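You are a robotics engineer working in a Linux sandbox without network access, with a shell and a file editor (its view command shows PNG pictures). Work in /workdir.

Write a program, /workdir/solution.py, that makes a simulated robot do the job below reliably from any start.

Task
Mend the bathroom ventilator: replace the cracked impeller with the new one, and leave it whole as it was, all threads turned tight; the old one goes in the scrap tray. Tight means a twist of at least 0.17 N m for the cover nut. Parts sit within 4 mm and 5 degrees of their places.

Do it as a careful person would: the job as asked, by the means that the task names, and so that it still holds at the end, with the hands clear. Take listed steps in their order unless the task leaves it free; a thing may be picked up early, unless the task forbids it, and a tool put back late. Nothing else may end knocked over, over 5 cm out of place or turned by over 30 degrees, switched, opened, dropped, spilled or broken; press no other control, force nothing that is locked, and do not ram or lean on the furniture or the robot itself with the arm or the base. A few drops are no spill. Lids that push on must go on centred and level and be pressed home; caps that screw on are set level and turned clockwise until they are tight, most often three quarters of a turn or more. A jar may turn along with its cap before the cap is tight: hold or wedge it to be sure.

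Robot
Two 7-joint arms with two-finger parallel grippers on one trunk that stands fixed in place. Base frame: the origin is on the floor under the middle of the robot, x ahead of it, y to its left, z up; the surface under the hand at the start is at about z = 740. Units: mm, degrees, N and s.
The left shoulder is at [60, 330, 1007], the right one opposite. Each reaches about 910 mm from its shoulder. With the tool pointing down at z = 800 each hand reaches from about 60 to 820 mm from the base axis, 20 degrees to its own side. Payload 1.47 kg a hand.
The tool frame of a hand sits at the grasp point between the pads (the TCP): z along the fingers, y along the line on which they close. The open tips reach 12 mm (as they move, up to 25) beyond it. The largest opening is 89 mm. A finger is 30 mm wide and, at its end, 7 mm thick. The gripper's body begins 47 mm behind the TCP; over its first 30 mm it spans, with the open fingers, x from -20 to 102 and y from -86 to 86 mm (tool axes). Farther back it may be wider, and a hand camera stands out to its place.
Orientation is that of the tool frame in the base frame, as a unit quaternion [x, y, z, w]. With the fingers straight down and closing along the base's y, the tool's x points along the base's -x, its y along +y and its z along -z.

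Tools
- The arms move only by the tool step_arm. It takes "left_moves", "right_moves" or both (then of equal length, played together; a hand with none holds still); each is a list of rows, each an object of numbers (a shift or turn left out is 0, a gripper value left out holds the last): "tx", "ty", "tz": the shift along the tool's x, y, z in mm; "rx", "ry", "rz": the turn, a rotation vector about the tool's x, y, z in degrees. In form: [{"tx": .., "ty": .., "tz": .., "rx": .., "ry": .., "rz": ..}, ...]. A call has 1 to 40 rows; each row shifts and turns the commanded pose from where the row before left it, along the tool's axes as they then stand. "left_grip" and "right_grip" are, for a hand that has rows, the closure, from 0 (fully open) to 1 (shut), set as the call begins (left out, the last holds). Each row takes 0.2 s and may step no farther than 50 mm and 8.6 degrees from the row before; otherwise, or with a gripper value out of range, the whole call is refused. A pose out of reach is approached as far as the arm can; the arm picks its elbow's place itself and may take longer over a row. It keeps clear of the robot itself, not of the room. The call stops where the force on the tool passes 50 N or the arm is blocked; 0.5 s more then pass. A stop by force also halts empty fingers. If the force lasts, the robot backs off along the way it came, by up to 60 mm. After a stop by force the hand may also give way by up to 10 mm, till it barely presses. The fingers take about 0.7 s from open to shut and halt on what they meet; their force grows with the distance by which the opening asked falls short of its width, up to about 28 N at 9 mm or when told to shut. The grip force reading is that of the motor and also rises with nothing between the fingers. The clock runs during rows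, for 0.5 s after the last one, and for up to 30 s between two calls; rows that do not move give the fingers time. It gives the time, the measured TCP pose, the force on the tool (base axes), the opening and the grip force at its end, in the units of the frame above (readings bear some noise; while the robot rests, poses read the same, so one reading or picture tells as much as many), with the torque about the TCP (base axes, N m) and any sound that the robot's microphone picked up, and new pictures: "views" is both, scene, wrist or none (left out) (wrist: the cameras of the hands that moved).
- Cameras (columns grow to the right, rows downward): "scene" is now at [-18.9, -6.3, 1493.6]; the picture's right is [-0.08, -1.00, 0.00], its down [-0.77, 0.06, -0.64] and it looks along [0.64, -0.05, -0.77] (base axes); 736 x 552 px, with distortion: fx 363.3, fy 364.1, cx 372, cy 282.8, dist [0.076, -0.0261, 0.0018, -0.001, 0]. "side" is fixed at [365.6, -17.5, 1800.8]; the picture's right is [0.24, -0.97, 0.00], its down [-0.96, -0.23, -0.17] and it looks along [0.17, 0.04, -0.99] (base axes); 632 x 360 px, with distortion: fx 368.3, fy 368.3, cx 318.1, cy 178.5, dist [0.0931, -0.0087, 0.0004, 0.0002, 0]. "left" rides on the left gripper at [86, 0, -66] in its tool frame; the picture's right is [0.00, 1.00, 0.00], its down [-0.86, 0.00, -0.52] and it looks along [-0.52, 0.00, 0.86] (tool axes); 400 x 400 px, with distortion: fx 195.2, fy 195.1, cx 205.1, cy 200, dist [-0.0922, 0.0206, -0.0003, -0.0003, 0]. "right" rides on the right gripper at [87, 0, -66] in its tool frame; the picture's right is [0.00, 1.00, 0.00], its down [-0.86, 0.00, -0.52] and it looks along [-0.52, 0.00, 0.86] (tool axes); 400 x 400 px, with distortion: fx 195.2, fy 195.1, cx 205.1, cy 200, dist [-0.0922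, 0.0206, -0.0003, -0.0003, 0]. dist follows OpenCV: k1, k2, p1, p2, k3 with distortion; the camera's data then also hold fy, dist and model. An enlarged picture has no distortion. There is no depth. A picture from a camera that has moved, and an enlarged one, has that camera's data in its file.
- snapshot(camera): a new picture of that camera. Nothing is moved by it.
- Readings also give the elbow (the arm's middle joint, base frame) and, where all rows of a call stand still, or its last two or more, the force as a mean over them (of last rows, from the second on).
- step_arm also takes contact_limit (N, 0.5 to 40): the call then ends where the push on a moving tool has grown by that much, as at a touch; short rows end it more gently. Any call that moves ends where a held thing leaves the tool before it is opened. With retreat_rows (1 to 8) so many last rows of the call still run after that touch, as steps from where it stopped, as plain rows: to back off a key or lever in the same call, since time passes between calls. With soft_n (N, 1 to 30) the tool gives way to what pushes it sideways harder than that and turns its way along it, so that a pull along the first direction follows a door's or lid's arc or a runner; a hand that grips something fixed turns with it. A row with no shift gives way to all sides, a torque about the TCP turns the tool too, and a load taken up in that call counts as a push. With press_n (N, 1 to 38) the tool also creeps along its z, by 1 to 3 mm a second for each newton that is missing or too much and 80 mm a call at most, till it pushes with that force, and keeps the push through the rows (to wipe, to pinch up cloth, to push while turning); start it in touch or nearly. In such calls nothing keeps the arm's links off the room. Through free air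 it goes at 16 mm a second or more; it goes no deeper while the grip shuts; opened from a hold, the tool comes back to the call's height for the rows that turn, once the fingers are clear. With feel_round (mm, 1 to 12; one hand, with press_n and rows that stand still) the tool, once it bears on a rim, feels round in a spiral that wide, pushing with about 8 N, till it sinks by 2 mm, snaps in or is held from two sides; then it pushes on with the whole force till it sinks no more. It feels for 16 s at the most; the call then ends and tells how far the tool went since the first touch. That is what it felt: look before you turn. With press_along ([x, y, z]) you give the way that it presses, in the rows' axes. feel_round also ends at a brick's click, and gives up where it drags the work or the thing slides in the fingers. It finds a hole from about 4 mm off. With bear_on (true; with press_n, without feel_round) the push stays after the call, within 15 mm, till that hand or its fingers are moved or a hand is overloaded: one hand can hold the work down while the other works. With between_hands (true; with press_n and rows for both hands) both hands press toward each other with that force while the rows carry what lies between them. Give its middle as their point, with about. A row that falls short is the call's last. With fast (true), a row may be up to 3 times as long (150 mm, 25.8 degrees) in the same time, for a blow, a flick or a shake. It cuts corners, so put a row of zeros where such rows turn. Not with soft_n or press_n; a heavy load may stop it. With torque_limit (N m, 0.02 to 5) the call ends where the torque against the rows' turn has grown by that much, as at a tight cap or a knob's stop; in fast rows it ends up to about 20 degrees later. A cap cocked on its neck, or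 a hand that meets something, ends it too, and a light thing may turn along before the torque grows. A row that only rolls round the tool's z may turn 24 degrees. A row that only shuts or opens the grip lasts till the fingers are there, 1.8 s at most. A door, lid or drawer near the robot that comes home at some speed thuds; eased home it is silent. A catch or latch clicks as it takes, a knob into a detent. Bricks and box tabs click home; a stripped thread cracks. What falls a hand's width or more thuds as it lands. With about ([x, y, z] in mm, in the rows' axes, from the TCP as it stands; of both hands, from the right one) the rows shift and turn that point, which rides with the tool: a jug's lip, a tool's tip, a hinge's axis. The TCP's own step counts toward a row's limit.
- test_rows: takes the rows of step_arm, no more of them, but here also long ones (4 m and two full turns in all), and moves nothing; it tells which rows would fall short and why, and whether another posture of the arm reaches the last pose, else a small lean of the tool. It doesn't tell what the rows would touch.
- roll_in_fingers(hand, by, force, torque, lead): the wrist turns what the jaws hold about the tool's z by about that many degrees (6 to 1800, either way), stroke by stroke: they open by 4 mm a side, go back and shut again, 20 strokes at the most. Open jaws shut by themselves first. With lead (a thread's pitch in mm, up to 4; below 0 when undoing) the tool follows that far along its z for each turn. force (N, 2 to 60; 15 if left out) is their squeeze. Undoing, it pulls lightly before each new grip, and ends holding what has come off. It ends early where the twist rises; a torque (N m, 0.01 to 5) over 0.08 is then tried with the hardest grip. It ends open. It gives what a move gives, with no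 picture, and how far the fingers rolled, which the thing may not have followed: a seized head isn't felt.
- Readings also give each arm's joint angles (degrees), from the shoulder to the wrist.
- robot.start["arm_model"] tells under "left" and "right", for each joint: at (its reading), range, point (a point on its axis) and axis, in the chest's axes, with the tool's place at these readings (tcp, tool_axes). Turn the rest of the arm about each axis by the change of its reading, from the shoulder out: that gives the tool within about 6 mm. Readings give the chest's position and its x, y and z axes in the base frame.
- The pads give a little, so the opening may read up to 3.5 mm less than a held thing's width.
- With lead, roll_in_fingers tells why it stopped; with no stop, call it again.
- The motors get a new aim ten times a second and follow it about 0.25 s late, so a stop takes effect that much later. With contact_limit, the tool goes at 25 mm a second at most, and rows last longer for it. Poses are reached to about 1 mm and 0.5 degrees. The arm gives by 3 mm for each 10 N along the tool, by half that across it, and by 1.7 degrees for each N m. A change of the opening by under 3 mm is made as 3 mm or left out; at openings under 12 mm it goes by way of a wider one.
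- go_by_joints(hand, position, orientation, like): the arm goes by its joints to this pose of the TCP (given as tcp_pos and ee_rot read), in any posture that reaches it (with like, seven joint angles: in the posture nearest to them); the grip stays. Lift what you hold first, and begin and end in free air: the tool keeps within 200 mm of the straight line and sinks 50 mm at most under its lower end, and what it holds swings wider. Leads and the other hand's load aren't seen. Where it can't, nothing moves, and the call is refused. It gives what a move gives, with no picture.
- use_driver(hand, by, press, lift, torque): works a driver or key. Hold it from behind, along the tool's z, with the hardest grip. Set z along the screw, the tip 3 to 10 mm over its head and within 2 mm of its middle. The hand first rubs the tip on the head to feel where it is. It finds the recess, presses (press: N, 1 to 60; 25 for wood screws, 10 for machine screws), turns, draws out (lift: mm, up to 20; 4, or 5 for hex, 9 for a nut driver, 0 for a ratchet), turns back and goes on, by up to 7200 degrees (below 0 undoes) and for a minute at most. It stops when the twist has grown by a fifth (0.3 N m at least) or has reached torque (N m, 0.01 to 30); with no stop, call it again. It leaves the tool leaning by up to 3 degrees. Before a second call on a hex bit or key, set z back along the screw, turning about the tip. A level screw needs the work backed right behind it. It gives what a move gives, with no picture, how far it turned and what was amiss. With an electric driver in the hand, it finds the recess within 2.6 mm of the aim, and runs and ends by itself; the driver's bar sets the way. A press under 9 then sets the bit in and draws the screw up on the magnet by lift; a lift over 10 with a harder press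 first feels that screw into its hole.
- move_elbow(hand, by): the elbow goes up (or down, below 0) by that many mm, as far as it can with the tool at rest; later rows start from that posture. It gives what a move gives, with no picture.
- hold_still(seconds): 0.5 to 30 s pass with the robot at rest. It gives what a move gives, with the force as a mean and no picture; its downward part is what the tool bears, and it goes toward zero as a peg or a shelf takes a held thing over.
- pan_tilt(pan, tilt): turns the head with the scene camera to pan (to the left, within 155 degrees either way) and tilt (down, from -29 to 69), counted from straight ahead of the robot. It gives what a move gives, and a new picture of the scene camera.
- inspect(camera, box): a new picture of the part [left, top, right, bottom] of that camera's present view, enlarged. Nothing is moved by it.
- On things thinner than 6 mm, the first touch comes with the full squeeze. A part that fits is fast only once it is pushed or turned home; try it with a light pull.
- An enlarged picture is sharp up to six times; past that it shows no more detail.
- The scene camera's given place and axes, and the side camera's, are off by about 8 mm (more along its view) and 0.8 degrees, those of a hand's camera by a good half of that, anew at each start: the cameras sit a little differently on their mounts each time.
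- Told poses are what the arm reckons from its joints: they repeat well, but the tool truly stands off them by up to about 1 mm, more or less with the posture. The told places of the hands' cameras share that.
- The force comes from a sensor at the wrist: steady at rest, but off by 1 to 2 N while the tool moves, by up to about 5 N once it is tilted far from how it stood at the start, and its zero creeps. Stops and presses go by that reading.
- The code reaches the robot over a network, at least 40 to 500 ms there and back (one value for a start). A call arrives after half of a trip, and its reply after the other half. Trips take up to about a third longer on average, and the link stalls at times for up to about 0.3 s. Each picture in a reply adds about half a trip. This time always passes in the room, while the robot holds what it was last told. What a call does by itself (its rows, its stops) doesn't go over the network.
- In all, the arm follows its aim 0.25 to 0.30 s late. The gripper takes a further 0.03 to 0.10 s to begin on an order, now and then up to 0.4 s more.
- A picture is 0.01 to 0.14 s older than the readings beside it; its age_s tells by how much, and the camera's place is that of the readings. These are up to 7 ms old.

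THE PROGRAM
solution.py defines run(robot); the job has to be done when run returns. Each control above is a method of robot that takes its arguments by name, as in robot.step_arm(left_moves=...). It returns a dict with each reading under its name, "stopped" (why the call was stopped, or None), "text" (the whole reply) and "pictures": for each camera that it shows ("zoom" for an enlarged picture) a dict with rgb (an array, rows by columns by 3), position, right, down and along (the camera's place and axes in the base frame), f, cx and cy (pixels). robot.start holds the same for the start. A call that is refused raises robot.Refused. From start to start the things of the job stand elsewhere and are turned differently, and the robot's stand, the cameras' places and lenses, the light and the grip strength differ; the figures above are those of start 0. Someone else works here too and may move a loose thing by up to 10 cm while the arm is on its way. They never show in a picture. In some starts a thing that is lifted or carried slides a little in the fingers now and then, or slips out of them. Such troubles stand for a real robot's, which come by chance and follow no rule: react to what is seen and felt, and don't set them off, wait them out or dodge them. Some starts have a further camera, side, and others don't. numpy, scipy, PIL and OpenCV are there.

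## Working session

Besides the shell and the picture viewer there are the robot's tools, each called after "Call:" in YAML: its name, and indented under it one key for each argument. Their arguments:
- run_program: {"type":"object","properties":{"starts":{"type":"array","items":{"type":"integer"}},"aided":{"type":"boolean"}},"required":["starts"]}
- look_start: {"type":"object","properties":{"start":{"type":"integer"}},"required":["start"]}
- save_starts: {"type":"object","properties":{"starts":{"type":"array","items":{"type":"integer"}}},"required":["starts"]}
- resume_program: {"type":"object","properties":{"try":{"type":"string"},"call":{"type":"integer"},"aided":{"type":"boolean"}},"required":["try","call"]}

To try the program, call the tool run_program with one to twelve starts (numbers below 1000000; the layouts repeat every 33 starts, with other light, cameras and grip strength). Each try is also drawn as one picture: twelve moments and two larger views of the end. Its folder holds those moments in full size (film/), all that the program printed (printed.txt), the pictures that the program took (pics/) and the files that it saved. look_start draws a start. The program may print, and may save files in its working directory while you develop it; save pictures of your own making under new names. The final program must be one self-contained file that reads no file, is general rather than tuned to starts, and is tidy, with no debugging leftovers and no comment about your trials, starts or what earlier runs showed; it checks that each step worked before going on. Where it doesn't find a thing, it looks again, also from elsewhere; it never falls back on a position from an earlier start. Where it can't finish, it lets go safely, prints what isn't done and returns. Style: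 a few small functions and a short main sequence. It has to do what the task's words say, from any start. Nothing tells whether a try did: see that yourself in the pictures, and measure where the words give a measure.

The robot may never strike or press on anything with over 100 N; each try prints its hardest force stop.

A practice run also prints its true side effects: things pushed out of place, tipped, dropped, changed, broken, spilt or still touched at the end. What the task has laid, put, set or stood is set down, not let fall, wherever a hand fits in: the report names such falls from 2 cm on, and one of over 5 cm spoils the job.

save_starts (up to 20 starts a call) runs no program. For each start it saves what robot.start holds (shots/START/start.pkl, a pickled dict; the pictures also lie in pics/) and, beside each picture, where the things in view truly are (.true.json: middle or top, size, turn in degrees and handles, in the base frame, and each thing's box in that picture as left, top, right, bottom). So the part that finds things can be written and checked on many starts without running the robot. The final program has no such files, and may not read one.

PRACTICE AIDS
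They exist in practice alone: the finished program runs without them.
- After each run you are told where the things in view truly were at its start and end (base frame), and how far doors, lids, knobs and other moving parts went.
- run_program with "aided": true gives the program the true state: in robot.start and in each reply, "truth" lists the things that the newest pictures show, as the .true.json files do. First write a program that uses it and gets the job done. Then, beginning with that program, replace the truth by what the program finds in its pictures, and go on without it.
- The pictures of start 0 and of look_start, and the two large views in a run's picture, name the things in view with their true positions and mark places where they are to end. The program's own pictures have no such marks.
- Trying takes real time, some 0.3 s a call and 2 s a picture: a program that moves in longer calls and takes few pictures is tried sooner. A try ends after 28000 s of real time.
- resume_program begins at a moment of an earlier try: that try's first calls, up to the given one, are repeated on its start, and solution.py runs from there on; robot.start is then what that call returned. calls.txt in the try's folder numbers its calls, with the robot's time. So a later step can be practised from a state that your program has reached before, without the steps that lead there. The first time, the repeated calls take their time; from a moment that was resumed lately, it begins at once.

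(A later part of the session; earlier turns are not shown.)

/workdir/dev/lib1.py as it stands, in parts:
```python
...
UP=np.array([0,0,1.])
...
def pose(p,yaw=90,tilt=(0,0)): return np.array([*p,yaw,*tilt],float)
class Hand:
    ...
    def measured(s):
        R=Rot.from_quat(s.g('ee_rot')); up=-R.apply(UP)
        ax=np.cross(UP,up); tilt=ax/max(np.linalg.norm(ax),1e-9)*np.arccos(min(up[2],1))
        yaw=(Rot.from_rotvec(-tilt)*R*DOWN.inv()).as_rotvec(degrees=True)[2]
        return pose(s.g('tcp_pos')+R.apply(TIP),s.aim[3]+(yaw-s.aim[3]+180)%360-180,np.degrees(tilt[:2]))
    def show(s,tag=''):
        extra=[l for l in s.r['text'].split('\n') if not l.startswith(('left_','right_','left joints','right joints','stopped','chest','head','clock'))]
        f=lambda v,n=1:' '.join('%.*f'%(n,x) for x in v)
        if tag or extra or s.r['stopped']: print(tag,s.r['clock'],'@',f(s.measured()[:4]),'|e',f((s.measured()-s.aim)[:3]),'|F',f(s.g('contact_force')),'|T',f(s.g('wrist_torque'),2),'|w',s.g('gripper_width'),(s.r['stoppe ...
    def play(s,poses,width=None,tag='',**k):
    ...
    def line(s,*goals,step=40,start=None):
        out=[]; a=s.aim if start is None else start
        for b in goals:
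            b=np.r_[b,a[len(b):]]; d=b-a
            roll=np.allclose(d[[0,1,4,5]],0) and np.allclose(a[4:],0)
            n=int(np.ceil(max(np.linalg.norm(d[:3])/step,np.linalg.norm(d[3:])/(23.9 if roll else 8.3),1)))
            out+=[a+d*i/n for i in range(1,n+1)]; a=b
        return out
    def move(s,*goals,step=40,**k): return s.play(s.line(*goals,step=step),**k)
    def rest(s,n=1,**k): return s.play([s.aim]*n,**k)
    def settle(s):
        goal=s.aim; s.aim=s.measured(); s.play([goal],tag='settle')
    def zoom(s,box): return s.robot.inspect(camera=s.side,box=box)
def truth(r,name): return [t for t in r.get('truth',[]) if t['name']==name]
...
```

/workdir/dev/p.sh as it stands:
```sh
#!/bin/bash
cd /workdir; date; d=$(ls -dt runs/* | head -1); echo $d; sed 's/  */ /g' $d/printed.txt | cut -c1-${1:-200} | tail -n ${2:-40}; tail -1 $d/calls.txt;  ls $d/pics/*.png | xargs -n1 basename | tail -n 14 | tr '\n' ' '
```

View /workdir/pics/s.png

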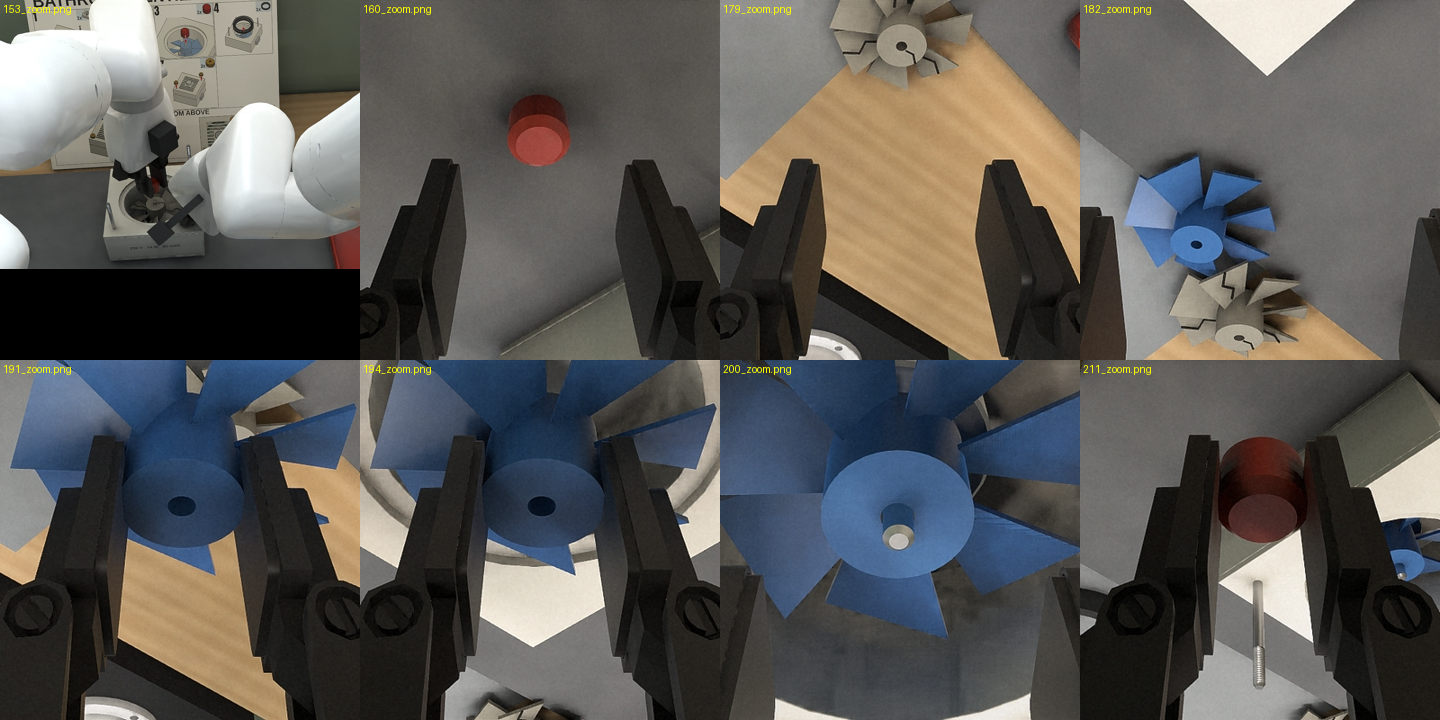

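```bash
cd /workdir; head -8 runs/010_start0/printed.txt | cut -c1-150
cat > dev/e9.py <<'E'
def at(robot,name,near=None):
    for cam in ('left','side','scene'):
        t=truth(robot.snapshot(camera=cam),name)
        if near is not None: t=[x for x in t if np.hypot(*(np.array(x['centre'])-near)[:2])<30]
        if t: print('   ',name,t[0]['centre'],t[0]['tilt'],t[0]['yaw']); at.yaw=t[0]['yaw']; return np.array(t[0]['centre'])*[1,1,0]
def pick(H,p,w,yaw=None,z=890):
    H.move(pose([p[0],p[1],z],H.aim[3] if yaw is None else yaw),p+UP*22,width=w);H.settle()
    H.move(p,contact_limit=4)
    H.rest(width=0,tag='grip')
    H.move(p+UP*20,[p[0],p[1],z])
def leave(H,w,z=890):
    H.rest(width=w);H.move(H.aim[:3]+UP*30,tag='left');H.aim=H.measured();H.move([*H.aim[:2],z])
def run(robot):
    H=Hand(robot,'left');G=Hand(robot,'right')
    G.move(pose([330,-300,1000],-45))
    c=np.array([643,91.5,0])
    H.r=G.r;H.move(c+UP*825,width=0);H.move(c+UP*810,contact_limit=3,tag='touch')
    for n in (15,20,25,30,36):
        H.rest(3,press_n=n,tag='press%d'%n)
        if 'heard' in H.r['text']: break
    H.move(H.aim[:3]+UP*30,tag='up');H.aim=H.measured();at(robot,'spinner cap');H.move(c+UP*890)
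    pick(H,at(robot,'inlet ring')+[-47.5,0,746],34,90)
    p=c+[-47.5,0,0]
    H.move(p+UP*890,p+UP*830);d=c-at(robot,'inlet ring')+[1,1,0];H.move(H.aim[:3]+d)
    H.move(p+d+UP*805,contact_limit=5,step=3,tag='ring');at(robot,'inlet ring')
    H.rest(2,press_n=8,feel_round=4,tag='feel');leave(H,34);at(robot,'inlet ring')
    pick(H,at(robot,'dust filter')+UP*756,40,90)
    H.move(c+UP*890,c+UP*845);d=c-at(robot,'dust filter')+[-1,1,0];H.move(H.aim[:3]+d)
    H.move(c+d+UP*820,contact_limit=5,step=3,tag='filter')
    H.rest(2,press_n=8,feel_round=4,tag='feel');leave(H,40);c=at(robot,'dust filter')
    pick(H,at(robot,'louvred cover')+UP*780,55,90,920)
    H.move(c+UP*920);d=c-at(robot,'louvred cover')+[1,-1,0];H.move(H.aim[:3]+d)
    H.move(c+d+UP*843,contact_limit=5,step=4,tag='cover')
    if H.aim[2]>852: H.rest(2,press_n=8,feel_round=4,tag='feel')
    H.aim=H.measured();leave(H,55);c=at(robot,'louvred cover')
    pick(H,at(robot,'cover nut',[524,310,0])+UP*751,42,320)
    p=c+[-59,59,0]
    H.move(p+UP*890,p+UP*875);d=p-at(robot,'cover nut',p)+[1,0,0];H.move(H.aim[:3]+d);H.zoom([160,200,260,300])
    H.move(p+d+UP*848,contact_limit=5,step=2,tag='nut')
    if H.aim[2]>858: H.rest(2,press_n=6,feel_round=3,tag='feel')
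    H.aim=H.measured();at(robot,'cover nut',p)
    for i in range(9):
        if not H.play([H.aim]+H.line(H.aim+[0,0,-310/360,-310,0,0]),width=0,torque_limit=0.15,tag='turn'): break
        z=H.measured()[:3]
        H.play([H.aim]+H.line(H.aim+[0,0,0,310,0,0]),width=36,tag='back')
        H.aim=H.measured();H.move(z)
    at(robot,'cover nut',p);at(robot,'louvred cover')
    for i in range(6):
        H.play([H.aim+[0,0,0,-3*(i>0),0,0]]*3,tag='tight')
    at(robot,'cover nut',p);at(robot,'louvred cover')
    print(' '*1900)
E
sed -i "s/,'chest','head','clock'/,'chest','head','clock','stops so'/; s/,tag='settle'//" dev/lib1.py; cat dev/lib1.py dev/e9.py > solution.py
```

```text
touch 259.8 @ 690.4 260.6 751.1 224.8 |e 0.4 0.6 11.1 |F -1.2 0.3 1.3 |T 0.02 -0.03 0.00 |w 21.9 in row 7 (left hand): the force on the tool changed  
settle 266.6 @ 642.5 91.4 815.0 225.0 |e -0.5 -0.1 0.0 |F -0.3 -0.2 0.0 |T 0.02 -0.05 0.01 |w 42.1  
 270.9 @ 642.9 91.3 783.9 225.0 |e -0.1 -0.2 8.9 |F 0.1 -0.1 1.2 |T 0.05 -0.05 0.00 |w 42.1 in row 18 (left hand): the force on the tool changed 
grip 272.8 @ 643.0 91.2 785.9 225.0 |e 0.1 -0.1 0.0 |F -0.4 -0.4 0.1 |T 0.06 -0.05 0.01 |w 30.0  
pull 274.1 @ 642.9 91.0 787.0 225.0 |e 0.0 -0.3 -0.9 |F -0.1 -0.3 -0.3 |T 0.04 -0.02 0.00 |w 30.0  
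pull 275.4 @ 643.0 91.0 789.9 225.0 |e 0.1 -0.3 0.0 |F -0.5 0.0 -0.7 |T 0.01 -0.06 0.00 |w 30.0  
pull 276.6 @ 642.4 91.0 791.4 225.0 |e -0.5 -0.3 -0.5 |F -0.2 -0.2 -0.5 |T 0.05 -0.02 0.00 |w 30.0  
up 280.3 @ 642.6 91.2 835.2 225.0 |e -0.4 -0.3 0.2 |F -0.1 -0.2 -0.6 |T 0.03 -0.01 0.00 |w 30.0  
```

Call:
resume_program:
  try: "runs/010_start0"
  call: 190
  aided: true

```text
start 0: the program ran to its end; ended at 606 s after 95 calls; force stops 0; side effects: xf nut0 is still touched; xf worn was dropped, not set down; picture: runs/011_start0/film.png
truly, at the start (base frame, mm): new impeller middle [461.0, -47.0, 762.0], turned 14.0 degrees; inlet ring middle [645.0, 90.0, 814.0], turned -90.0 degrees; dust filter middle [645.0, 90.0, 829.0], turned -90.0 degrees; louvred cover middle [645.0, 90.0, 836.0], turned -90.0 degrees; cover nut middle [586.0, 149.0, 855.0], turned -90.0 degrees; cover nut middle [704.0, 31.0, 855.0], turned -90.0 degrees; scrap top [555.0, -250.0, 753.0], turned -90.0 degrees; letter box lock of flat 5 middle [412.0, -510.0, 1115.0], turned to 0.0 degrees (shut 0.0, open 90.0); letter box door of flat 6 middle [242.0, -496.0, 1132.0], turned to 0.0 degrees (shut 0.0, open 88.0); letter flap of flat 6 middle [242.0, -496.0, 1165.0], turned to -0.0 degrees (shut 0.0, open 80.0); letter flap of flat 8 middle [242.0, -496.0, 1040.0], turned to -0.0 degrees (shut 0.0, open 80.0); letter box door of flat 8 middle [242.0, -496.0, 1007.0], turned to 0.0 degrees (shut 0.0, open 88.0); letter box door of flat 5 middle [512.0, -496.0, 1132.0], turned to 0.0 degrees (shut 0.0, open 88.0); letter box lock of flat 7 middle [412.0, -510.0, 990.0], turned to 0.0 degrees (shut 0.0, open 90.0); letter flap of flat 5 middle [512.0, -496.0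, 1165.0], turned to -0.0 degrees (shut 0.0, open 80.0); letter flap of flat 7 middle [512.0, -496.0, 1040.0], turned to -0.0 degrees (shut 0.0, open 80.0)
truly, at the end (base frame, mm): inlet ring middle [637.0, 91.0, 814.0], turned -91.0 degrees; dust filter middle [637.0, 89.0, 829.0], turned -90.0 degrees; louvred cover middle [637.0, 91.0, 836.0], turned -90.0 degrees; cover nut middle [578.0, 151.0, 855.0], turned -34.0 degrees; cover nut middle [589.0, 309.0, 757.0], turned -13.0 degrees; cracked impeller middle [418.0, -126.0, 758.0], turned -105.0 degrees; scrap top [556.0, -250.0, 753.0], turned -90.0 degrees; ventilator housing middle [636.0, 86.0, 807.0], turned -90.0 degrees; work board middle [616.0, 90.0, 744.0], turned -90.0 degrees; letter box door of flat 8 middle [242.0, -496.0, 1007.0], turned to 0.0 degrees (shut 0.0, open 88.0); letter flap of flat 8 middle [242.0, -496.0, 1040.0], turned to -0.0 degrees (shut 0.0, open 80.0); letter box lock of flat 7 middle [412.0, -510.0, 990.0], turned to 0.0 degrees (shut 0.0, open 90.0); letter box door of flat 6 middle [242.0, -496.0, 1132.0], turned to 0.0 degrees (shut 0.0, open 88.0); letter box lock of flat 5 middle [412.0, -510.0, 1115.0], turned to 0.0 degrees (shut 0.0, open 90.0); letter flap of flat 6 middle [242.0, -496.0, 1165.0], turned to -0.0 degrees (shut 0.0, open 80.0); letter box door of flat 7 middle [512.0, -496.0, 1007.0], turned to 0.0 degrees (shut 0.0, open 88.0)
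truly, parts that move: letter box lock of flat 5 turns from 0 (shut) to 90 (open) degrees: 0 at the start, 0 to 0 on the way, 0 at the end; letter box door of flat 6 turns from 0 (shut) to 88 (open) degrees: 0 at the start, 0 to 0 on the way, 0 at the end; letter flap of flat 6 turns from 0 (shut) to 80 (open) degrees: -0 at the start, -0 to -0 on the way, -0 at the end; letter flap of flat 8 turns from 0 (shut) to 80 (open) degrees: -0 at the start, -0 to -0 on the way, -0 at the end; letter box door of flat 8 turns from 0 (shut) to 88 (open) degrees: 0 at the start, 0 to 0 on the way, 0 at the end; letter box door of flat 5 turns from 0 (shut) to 88 (open) degrees: 0 at the start, 0 to 0 on the way, 0 at the end; letter box lock of flat 7 turns from 0 (shut) to 90 (open) degrees: 0 at the start, 0 to 0 on the way, 0 at the end; letter flap of flat 5 turns from 0 (shut) to 80 (open) degrees: -0 at the start, -0 to -0 on the way, -0 at the end
0.09 |w 23.5  
tight 600.8 @ 577.1 151.4 848.3 11.8 |e -0.0 0.0 -0.0 |F -0.9 -0.5 1.5 |T 0.26 0.11 0.13 |w 23.5  
tight 602.1 @ 577.1 151.4 848.3 8.9 |e -0.0 0.0 -0.0 |F -0.1 -0.5 0.1 |T -0.14 -0.06 0.24 |w 23.5  
tight 603.4 @ 577.2 151.5 848.3 6.1 |e 0.1 0.1 -0.0 |F 0.0 -0.4 0.4 |T 0.14 -0.02 0.15 |w 23.5  
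tight 604.6 @ 577.2 151.5 848.3 2.9 |e 0.1 0.1 -0.0 |F -0.2 -0.3 0.1 |T -0.04 -0.01 0.15 |w 24.0  
tight 605.9 @ 577.3 151.5 848.3 0.0 |e 0.2 0.1 -0.0 |F -0.2 -0.8 0.1 |T 0.05 -0.03 0.15 |w 24.0  
    cover nut [578.0, 151.0, 855.0] 0 -34.0
    louvred cover [637.0, 91.0, 836.0] 0 -90.0
```

```bash
cd /workdir; dev/p.sh 250 70
```

```text
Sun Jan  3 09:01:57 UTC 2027
runs/011_start0
touch 346.5 @ 643.0 92.2 815.6 224.7 |e 0.0 0.7 5.6 |F 0.2 -0.1 1.1 |T 0.06 -0.01 0.00 |w 0.0 in row 1 (left hand): the force on the tool changed 
press15 347.8 @ 644.1 91.4 815.0 224.7 |e 1.1 -0.8 -0.6 |F -5.3 1.5 14.6 |T 0.11 0.13 0.00 |w 0.0 
press20 349.0 @ 643.9 91.3 814.2 224.7 |e 0.9 -0.9 -1.4 |F -8.3 2.6 19.9 |T 0.12 0.20 0.04 |w 0.0 ['heard: snap']
up 349.9 @ 643.0 92.1 830.5 224.7 |e -0.0 -0.1 -15.1 |F -0.3 -0.3 0.0 |T 0.04 -0.05 0.00 |w 0.0 
 spinner cap [643.0, 92.0, 806.0] 0 -97.0
 inlet ring [369.0, 149.0, 749.0] 0 -91.0
grip 361.5 @ 322.1 148.6 746.1 90.2 |e 0.6 -0.4 0.1 |F -0.4 -0.1 0.1 |T 0.02 -0.05 0.00 |w 17.3 
 inlet ring [643.0, 91.0, 833.0] 0 -91.0
ring 369.1 @ 596.5 92.5 813.0 90.2 |e -0.0 -0.5 8.0 |F -0.2 -0.1 -0.4 |T 0.02 -0.02 0.00 |w 17.3 in row 9 (left hand): the force on the tool changed 
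 inlet ring [644.0, 93.0, 816.0] 1 -90.0
feel 386.5 @ 590.6 95.8 810.1 87.0 |e -5.8 3.3 -2.9 |F 4.4 -2.1 2.3 |T 0.01 -0.10 -0.16 |w 17.3 ['the left tool went since the first touch: [-6.8, 4.0, -0.9]']
left 388.9 @ 586.8 97.6 836.6 86.9 |e -9.6 5.0 -6.4 |F 0.0 -0.1 0.2 |T 0.01 0.00 0.00 |w 34.3 
 inlet ring [638.0, 93.0, 814.0] 0 -94.0
 dust filter [622.0, 402.0, 759.0] 0 -91.0
grip 396.9 @ 622.4 402.4 756.0 90.1 |e 0.4 0.4 0.0 |F 0.9 0.1 1.4 |T 0.04 -0.07 -0.02 |w 20.0 
 dust filter [643.0, 90.0, 846.0] 0 -91.0
filter 404.4 @ 642.7 93.1 829.8 89.9 |e 0.7 -0.9 9.8 |F -0.3 0.2 1.0 |T 0.00 -0.06 0.01 |w 20.0 in row 8 (left hand): the force on the tool changed 
feel 421.6 @ 636.7 90.1 825.9 90.6 |e -6.0 -3.1 -3.9 |F 2.7 7.4 7.3 |T 0.01 0.11 0.08 |w 20.0 ['the left tool went since the first touch: [-5.4, -3.2, -3.3]']
left 424.4 @ 632.6 83.5 850.2 90.0 |e -10.1 -9.7 -9.6 |F -0.3 -0.1 -0.1 |T 0.02 -0.06 0.00 |w 39.7 
 dust filter [637.0, 90.0, 829.0] 0 -91.0
 louvred cover [356.0, 344.0, 767.0] 0 -90.0
grip 433.2 @ 356.7 344.2 779.4 90.0 |e 0.7 0.2 -0.6 |F -0.1 -0.3 0.1 |T -0.04 -0.09 -0.03 |w 34.0 
 louvred cover [637.0, 91.0, 907.0] 0 -90.0
cover 442.1 @ 638.7 88.4 869.3 90.0 |e 0.7 0.4 26.3 |F 0.0 0.0 0.4 |T 0.01 -0.03 0.00 |w 34.0 in row 15 (left hand): the force on the tool changed 
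feel 450.4 @ 636.8 91.7 847.9 90.0 |e -1.9 3.3 -21.4 |F -0.2 -0.3 1.8 |T 0.02 0.06 0.02 |w 34.0 in row 2 (left hand): it sank and bears again, or is ['the left tool went since the first touch: [-2.2, 3.8, -21.5]']
left 452.3 @ 636.5 91.6 876.9 90.0 |e -0.3 -0.1 -1.0 |F 0.1 -0.2 -0.2 |T 0.02 0.01 0.00 |w 54.8 
 louvred cover [637.0, 92.0, 836.0] 0 -90.0
 cover nut [524.0, 310.0, 757.0] 0 -19.0
grip 463.9 @ 523.7 309.3 751.0 320.0 |e -0.3 -0.7 0.0 |F 0.1 -0.3 0.0 |T 0.04 0.00 0.01 |w 24.8 
 cover nut [578.0, 150.0, 881.0] 1 -18.0
nut 471.6 @ 577.9 151.8 854.9 320.0 |e -1.1 -0.2 6.9 |F -0.2 0.1 0.3 |T 0.03 0.00 0.01 |w 24.8 in row 14 (left hand): the force on the tool changed 
 cover nut [578.0, 152.0, 861.0] 0 -18.0
turn 480.3 @ 578.2 152.0 854.0 9.8 |e 0.4 0.2 -0.0 |F -0.3 2.4 -2.5 |T 0.02 -0.04 0.03 |w 24.8 
back 488.9 @ 578.7 150.9 855.2 320.1 |e 0.8 -0.9 1.2 |F -0.2 -0.3 0.0 |T 0.05 -0.04 0.00 |w 35.6 
turn 499.3 @ 578.2 152.2 852.9 9.9 |e 0.0 0.2 -0.2 |F 0.9 -0.6 -1.0 |T 0.03 -0.04 -0.03 |w 23.5 
back 508.9 @ 577.8 152.7 853.4 320.0 |e -0.4 0.7 0.3 |F 0.0 -0.4 -0.1 |T 0.06 -0.01 0.00 |w 35.6 
turn 519.3 @ 578.2 151.9 851.9 10.1 |e -0.0 -0.3 -0.1 |F 0.8 -0.4 -2.2 |T 0.05 -0.04 -0.03 |w 24.8 
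back 528.8 @ 578.9 151.7 853.2 319.8 |e 0.6 -0.5 1.2 |F -0.1 -0.3 0.2 |T 0.05 -0.01 -0.01 |w 35.6 
turn 539.1 @ 577.9 151.9 851.0 9.9 |e -0.3 0.0 -0.0 |F 0.8 -0.6 -1.9 |T 0.02 -0.04 -0.02 |w 24.3 
back 548.6 @ 578.1 152.4 851.5 320.0 |e -0.1 0.5 0.5 |F -0.1 -0.2 -0.2 |T 0.03 -0.02 0.00 |w 35.9 
turn 559.0 @ 578.0 151.7 850.6 10.2 |e 0.1 -0.2 0.5 |F 0.9 -0.2 -1.8 |T 0.02 -0.09 -0.03 |w 24.3 
back 568.5 @ 577.8 152.0 851.3 320.2 |e -0.1 0.1 1.2 |F -0.2 -0.3 0.1 |T 0.04 -0.03 0.00 |w 36.5 
turn 578.8 @ 577.7 151.5 849.3 9.9 |e -0.3 -0.2 -0.4 |F 0.5 -0.5 -2.0 |T 0.06 -0.09 -0.03 |w 24.8 
back 588.3 @ 577.7 151.0 850.5 319.9 |e -0.4 -0.7 0.8 |F 0.0 -0.3 0.0 |T 0.05 0.00 -0.01 |w 35.6 
turn 598.0 @ 577.1 151.4 848.3 14.1 |e -0.7 -0.1 -0.1 |F -0.4 -1.1 0.2 |T -0.12 0.06 -0.14 |w 23.5 in row 39 (left hand): the torque grew by the amount 
 cover nut [578.0, 151.0, 855.0] 0 -22.0
 louvred cover [637.0, 91.0, 836.0] 0 -90.0
tight 599.6 @ 577.1 151.4 848.3 14.5 |e 0.0 -0.0 -0.0 |F 0.6 -0.7 0.2 |T 0.06 0.07 0.09 |w 23.5 
tight 600.8 @ 577.1 151.4 848.3 11.8 |e -0.0 0.0 -0.0 |F -0.9 -0.5 1.5 |T 0.26 0.11 0.13 |w 23.5 
tight 602.1 @ 577.1 151.4 848.3 8.9 |e -0.0 0.0 -0.0 |F -0.1 -0.5 0.1 |T -0.14 -0.06 0.24 |w 23.5 
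tight 603.4 @ 577.2 151.5 848.3 6.1 |e 0.1 0.1 -0.0 |F 0.0 -0.4 0.4 |T 0.14 -0.02 0.15 |w 23.5 
tight 604.6 @ 577.2 151.5 848.3 2.9 |e 0.1 0.1 -0.0 |F -0.2 -0.3 0.1 |T -0.04 -0.01 0.15 |w 24.0 
tight 605.9 @ 577.3 151.5 848.3 0.0 |e 0.2 0.1 -0.0 |F -0.2 -0.8 0.1 |T 0.05 -0.03 0.15 |w 24.0 
 cover nut [578.0, 151.0, 855.0] 0 -34.0
 louvred cover [637.0, 91.0, 836.0] 0 -90.0
 
285 606.2 s snapshot
255_left.png 262_left.png 270_left.png 271_left.png 278_left.png 286_left.png 287_left.png 294_left.png 296_zoom.png 298_left.png 322_left.png 323_left.png 331_left.png 332_left.png 
```

```bash
cd /workdir && ls -la . dev runs | head -100
```

```text
.:
total 44
drwxr-xr-x  7 agent agent 4096 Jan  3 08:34 .
drwxr-xr-x 22 root  root  4096 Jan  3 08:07 ..
drwxr-xr-x  2 agent agent 4096 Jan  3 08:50 dev
drwxr-xr-x  2 agent agent 4096 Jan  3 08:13 pics
drwxr-xr-x 13 agent agent 4096 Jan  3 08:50 runs
drwxr-xr-x 22 agent agent 4096 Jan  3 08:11 shots
-rw-r--r--  1 agent agent 8225 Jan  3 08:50 solution.py
drwxr-xr-x  3 agent agent 4096 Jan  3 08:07 start0

dev:
total 64
drwxr-xr-x 2 agent agent 4096 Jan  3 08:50 .
drwxr-xr-x 7 agent agent 4096 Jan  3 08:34 ..
-rw-r--r-- 1 agent agent  706 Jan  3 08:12 e1.py
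-rw-r--r-- 1 agent agent  574 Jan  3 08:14 e2.py
-rw-r--r-- 1 agent agent  638 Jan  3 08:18 e3.py
-rw-r--r-- 1 agent agent  661 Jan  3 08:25 e4.py
-rw-r--r-- 1 agent agent  846 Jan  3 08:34 e5.py
-rw-r--r-- 1 agent agent  424 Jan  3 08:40 e6.py
-rw-r--r-- 1 agent agent 1266 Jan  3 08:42 e7.py
-rw-r--r-- 1 agent agent 1938 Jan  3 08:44 e8.py
-rw-r--r-- 1 agent agent 2879 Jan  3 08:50 e9.py
-rw-r--r-- 1 agent agent 2197 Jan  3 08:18 lib0.py
-rw-r--r-- 1 agent agent 5346 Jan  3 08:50 lib1.py
-rwxr-xr-x 1 agent agent  229 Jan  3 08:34 p.sh
-rw-r--r-- 1 agent agent  458 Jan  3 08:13 sheet.py

runs:
total 52
drwxr-xr-x 13 agent agent 4096 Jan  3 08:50 .
drwxr-xr-x  7 agent agent 4096 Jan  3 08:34 ..
drwxr-xr-x  4 agent agent 4096 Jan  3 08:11 002_start0
drwxr-xr-x  4 agent agent 4096 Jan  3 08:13 003_start0
drwxr-xr-x  4 agent agent 4096 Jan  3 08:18 004_start0
drwxr-xr-x  4 agent agent 4096 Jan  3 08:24 005_start0
drwxr-xr-x  4 agent agent 4096 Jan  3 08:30 006_start0
drwxr-xr-x  4 agent agent 4096 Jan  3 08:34 006_start13
drwxr-xr-x  4 agent agent 4096 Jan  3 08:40 007_start0
drwxr-xr-x  4 agent agent 4096 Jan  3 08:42 008_start0
drwxr-xr-x  4 agent agent 4096 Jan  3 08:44 009_start0
drwxr-xr-x  4 agent agent 4096 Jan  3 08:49 010_start0
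drwxr-xr-x  4 agent agent 4096 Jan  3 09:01 011_start0
```

```bash
cd /workdir && cat dev/lib1.py && cat dev/e9.py && cat dev/p.sh dev/sheet.py
```

```text
import numpy as np, cv2, json
from scipy.spatial.transform import Rotation as Rot
np.set_printoptions(precision=2,suppress=True,linewidth=200)
DOWN=Rot.from_quat([0,1,0,0])
TIP=np.array([0,0,24.])
UP=np.array([0,0,1.])
def attitude(yaw,tilt): return Rot.from_rotvec([*tilt,0],degrees=True)*Rot.from_euler('z',yaw,degrees=True)*DOWN
def pose(p,yaw=90,tilt=(0,0)): return np.array([*p,yaw,*tilt],float)
class Hand:
    def __init__(s,robot,side,yaw=0):
        s.robot,s.side,s.r=robot,side,robot.start
        s.shoulder=np.array([60,330. if side=='left' else -330.,1007])
        s.aim=np.zeros(6)
        q7=s.g('joint angles')[6]
        s.aim[3]=s.heading(s.g('tcp_pos'))+(q7+180)*(1 if side=='left' else -1)
        s.aim=s.measured()
    def g(s,k): return np.array(s.r[s.side+'_'+k])
    def heading(s,p): return np.degrees(np.arctan2(p[1]-s.shoulder[1],p[0]-s.shoulder[0]))
    def measured(s):
        R=Rot.from_quat(s.g('ee_rot')); up=-R.apply(UP)
        ax=np.cross(UP,up); tilt=ax/max(np.linalg.norm(ax),1e-9)*np.arccos(min(up[2],1))
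        yaw=(Rot.from_rotvec(-tilt)*R*DOWN.inv()).as_rotvec(degrees=True)[2]
        return pose(s.g('tcp_pos')+R.apply(TIP),s.aim[3]+(yaw-s.aim[3]+180)%360-180,np.degrees(tilt[:2]))
    def show(s,tag=''):
        extra=[l for l in s.r['text'].split('\n') if not l.startswith(('left_','right_','left joints','right joints','stopped','chest','head','clock','stops so'))]
        f=lambda v,n=1:' '.join('%.*f'%(n,x) for x in v)
        if tag or extra or s.r['stopped']: print(tag,s.r['clock'],'@',f(s.measured()[:4]),'|e',f((s.measured()-s.aim)[:3]),'|F',f(s.g('contact_force')),'|T',f(s.g('wrist_torque'),2),'|w',s.g('gripper_width'),(s.r['stopped'] or '')[8:60],extra or '')
    def play(s,poses,width=None,tag='',**k):
        if width is not None: k[s.side+'_grip']=float(np.clip(1-width/88.8,0,1))
        for i in range(0,len(poses),40):
            rows=[]
            for b in poses[i:i+40]:
                a=s.aim; Ra,Rb=attitude(a[3],a[4:]),attitude(b[3],b[4:])
                t=Ra.inv().apply(b[:3]-Rb.apply(TIP)-a[:3])+TIP
                rows.append(dict(zip(('tx','ty','tz','rx','ry','rz'),np.round([*t,*(Ra.inv()*Rb).as_rotvec(degrees=True)],5).tolist())))
                s.aim=np.array(b,float)
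            s.r=s.robot.step_arm(**{s.side+'_moves':rows},**k); s.show(tag)
            if s.r['stopped']:
                s.aim=s.measured(); return False
        return True
    def line(s,*goals,step=40,start=None):
        out=[]; a=s.aim if start is None else start
        for b in goals:
            b=np.r_[b,a[len(b):]]; d=b-a
            roll=np.allclose(d[[0,1,4,5]],0) and np.allclose(a[4:],0)
            n=int(np.ceil(max(np.linalg.norm(d[:3])/step,np.linalg.norm(d[3:])/(23.9 if roll else 8.3),1)))
            out+=[a+d*i/n for i in range(1,n+1)]; a=b
        return out
    def move(s,*goals,step=40,**k): return s.play(s.line(*goals,step=step),**k)
    def rest(s,n=1,**k): return s.play([s.aim]*n,**k)
    def settle(s):
        goal=s.aim; s.aim=s.measured(); s.play([goal])
    def zoom(s,box): return s.robot.inspect(camera=s.side,box=box)
def truth(r,name): return [t for t in r.get('truth',[]) if t['name']==name]
def showtruth(r,*names):
    for t in r.get('truth',[]):
        if not t['name'].startswith(('letter','work','leaf')) and (not names or any(n in t['name'] for n in names)): print('   ',*[v for k,v in t.items() if k!='size' or 'cracked' in t['name'] or 'cap' in t['name']or 'spin' in t['name']])
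def stroke_range(H,p):
    D=np.hypot(*(p-H.shoulder)[:2])
    if D<=712: return 0,160
    lean=22
    return lean,np.degrees(np.arccos((D-703)/(247*np.sin(np.radians(lean)))))
def nut_pose(H,p,lean,a):
    h=np.radians(H.heading(p)+a)
    return pose(p+UP*12*np.tan(np.radians(lean)),H.heading(p)+185+a if not lean else H.heading(p)+180+a,lean*np.array([np.sin(h),-np.cos(h)]))
def undo(H,p,fast=False):
    lean,half=stroke_range(H,p); print('lean',lean,half)
    p=np.array([p[0],p[1],848.5])
    H.move(nut_pose(H,p+UP*50,lean,-half),width=42,views='wrist')
    H.settle()
    H.move(nut_pose(H,p+UP*18,lean,-half))
    H.move(nut_pose(H,p,lean,-half),contact_limit=5,views='wrist')
    turned=0
    n=int(np.ceil(2*half/(8.5 if lean else 23.9)))
    while turned<3000:
        H.play([nut_pose(H,p+UP*(turned+a)/360,lean,a-half) for a in np.linspace(0,2*half,n+1)],width=0,tag='turn')
        turned+=2*half
        if turned>2150:
            H.play([H.aim+[0,0,3,0,0,0]]*3,tag='pull %d'%turned)
            if H.g('contact_force')[2]>-3.5: break
        m=int(np.ceil(n/2.9)) if fast else n
        back=[nut_pose(H,p+UP*turned/360,lean,a) for a in np.linspace(half,-half,m+1)]
        if turned>2150: H.play(back[:1])
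        aim=H.aim
        try: H.play(back,width=36,tag='back',**({'fast':True} if fast else {}))
        except H.robot.Refused as e:
            print(e); fast=False; H.aim=aim
            H.play([nut_pose(H,p+UP*turned/360,lean,a) for a in np.linspace(half,-half,n+1)],width=36,tag='back')
    H.move(H.aim[:3]+UP*14,step=5)
    H.move(H.aim[:3]+UP*20,views='wrist');showtruth(H.r,'nut')
def park(H,xy,z,w=45):
    H.move([*xy,H.aim[2]],[*xy,z+12])
    H.move([*xy,z-12],contact_limit=3,step=3,tag='touch')
    H.rest(width=w)
    H.move(H.aim[:3]+UP*40,views='wrist')
    H.zoom([130,150,290,310])
    H.move([*xy,900])
def at(robot,name,near=None):
    for cam in ('left','side','scene'):
        t=truth(robot.snapshot(camera=cam),name)
        if near is not None: t=[x for x in t if np.hypot(*(np.array(x['centre'])-near)[:2])<30]
        if t: print('   ',name,t[0]['centre'],t[0]['tilt'],t[0]['yaw']); at.yaw=t[0]['yaw']; return np.array(t[0]['centre'])*[1,1,0]
def pick(H,p,w,yaw=None,z=890):
    H.move(pose([p[0],p[1],z],H.aim[3] if yaw is None else yaw),p+UP*22,width=w);H.settle()
    H.move(p,contact_limit=4)
    H.rest(width=0,tag='grip')
    H.move(p+UP*20,[p[0],p[1],z])
def leave(H,w,z=890):
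    H.rest(width=w);H.move(H.aim[:3]+UP*30,tag='left');H.aim=H.measured();H.move([*H.aim[:2],z])
def run(robot):
    H=Hand(robot,'left');G=Hand(robot,'right')
    G.move(pose([330,-300,1000],-45))
    c=np.array([643,91.5,0])
    H.r=G.r;H.move(c+UP*825,width=0);H.move(c+UP*810,contact_limit=3,tag='touch')
    for n in (15,20,25,30,36):
        H.rest(3,press_n=n,tag='press%d'%n)
        if 'heard' in H.r['text']: break
    H.move(H.aim[:3]+UP*30,tag='up');H.aim=H.measured();at(robot,'spinner cap');H.move(c+UP*890)
    pick(H,at(robot,'inlet ring')+[-47.5,0,746],34,90)
    p=c+[-47.5,0,0]
    H.move(p+UP*890,p+UP*830);d=c-at(robot,'inlet ring')+[1,1,0];H.move(H.aim[:3]+d)
    H.move(p+d+UP*805,contact_limit=5,step=3,tag='ring');at(robot,'inlet ring')
    H.rest(2,press_n=8,feel_round=4,tag='feel');leave(H,34);at(robot,'inlet ring')
    pick(H,at(robot,'dust filter')+UP*756,40,90)
    H.move(c+UP*890,c+UP*845);d=c-at(robot,'dust filter')+[-1,1,0];H.move(H.aim[:3]+d)
    H.move(c+d+UP*820,contact_limit=5,step=3,tag='filter')
    H.rest(2,press_n=8,feel_round=4,tag='feel');leave(H,40);c=at(robot,'dust filter')
    pick(H,at(robot,'louvred cover')+UP*780,55,90,920)
    H.move(c+UP*920);d=c-at(robot,'louvred cover')+[1,-1,0];H.move(H.aim[:3]+d)
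    H.move(c+d+UP*843,contact_limit=5,step=4,tag='cover')
    if H.aim[2]>852: H.rest(2,press_n=8,feel_round=4,tag='feel')
    H.aim=H.measured();leave(H,55);c=at(robot,'louvred cover')
    pick(H,at(robot,'cover nut',[524,310,0])+UP*751,42,320)
    p=c+[-59,59,0]
    H.move(p+UP*890,p+UP*875);d=p-at(robot,'cover nut',p)+[1,0,0];H.move(H.aim[:3]+d);H.zoom([160,200,260,300])
    H.move(p+d+UP*848,contact_limit=5,step=2,tag='nut')
    if H.aim[2]>858: H.rest(2,press_n=6,feel_round=3,tag='feel')
    H.aim=H.measured();at(robot,'cover nut',p)
    for i in range(9):
        if not H.play([H.aim]+H.line(H.aim+[0,0,-310/360,-310,0,0]),width=0,torque_limit=0.15,tag='turn'): break
        z=H.measured()[:3]
        H.play([H.aim]+H.line(H.aim+[0,0,0,310,0,0]),width=36,tag='back')
        H.aim=H.measured();H.move(z)
    at(robot,'cover nut',p);at(robot,'louvred cover')
    for i in range(6):
        H.play([H.aim+[0,0,0,-3*(i>0),0,0]]*3,tag='tight')
    at(robot,'cover nut',p);at(robot,'louvred cover')
    print(' '*1900)
#!/bin/bash
cd /workdir; date; d=$(ls -dt runs/* | head -1); echo $d; sed 's/  */ /g' $d/printed.txt | cut -c1-${1:-200} | tail -n ${2:-40}; tail -1 $d/calls.txt;  ls $d/pics/*.png | xargs -n1 basename | tail -n 14 | tr '\n' ' '
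import sys
from PIL import Image, ImageDraw
out,cols,w=sys.argv[1],int(sys.argv[2]),int(sys.argv[3]); fs=sys.argv[4:]
ims=[Image.open(f).convert('RGB') for f in fs]
ims=[m.resize((w,int(m.height*w/m.width))) for m in ims]
h=max(m.height for m in ims)
W=Image.new('RGB',(w*cols,h*((len(ims)+cols-1)//cols)))
for i,m in enumerate(ims):
    ImageDraw.Draw(m).text((3,3),fs[i].split('/')[-1],fill=(255,255,0))
    W.paste(m,((i%cols)*w,(i//cols)*h))
W.save(out)
```

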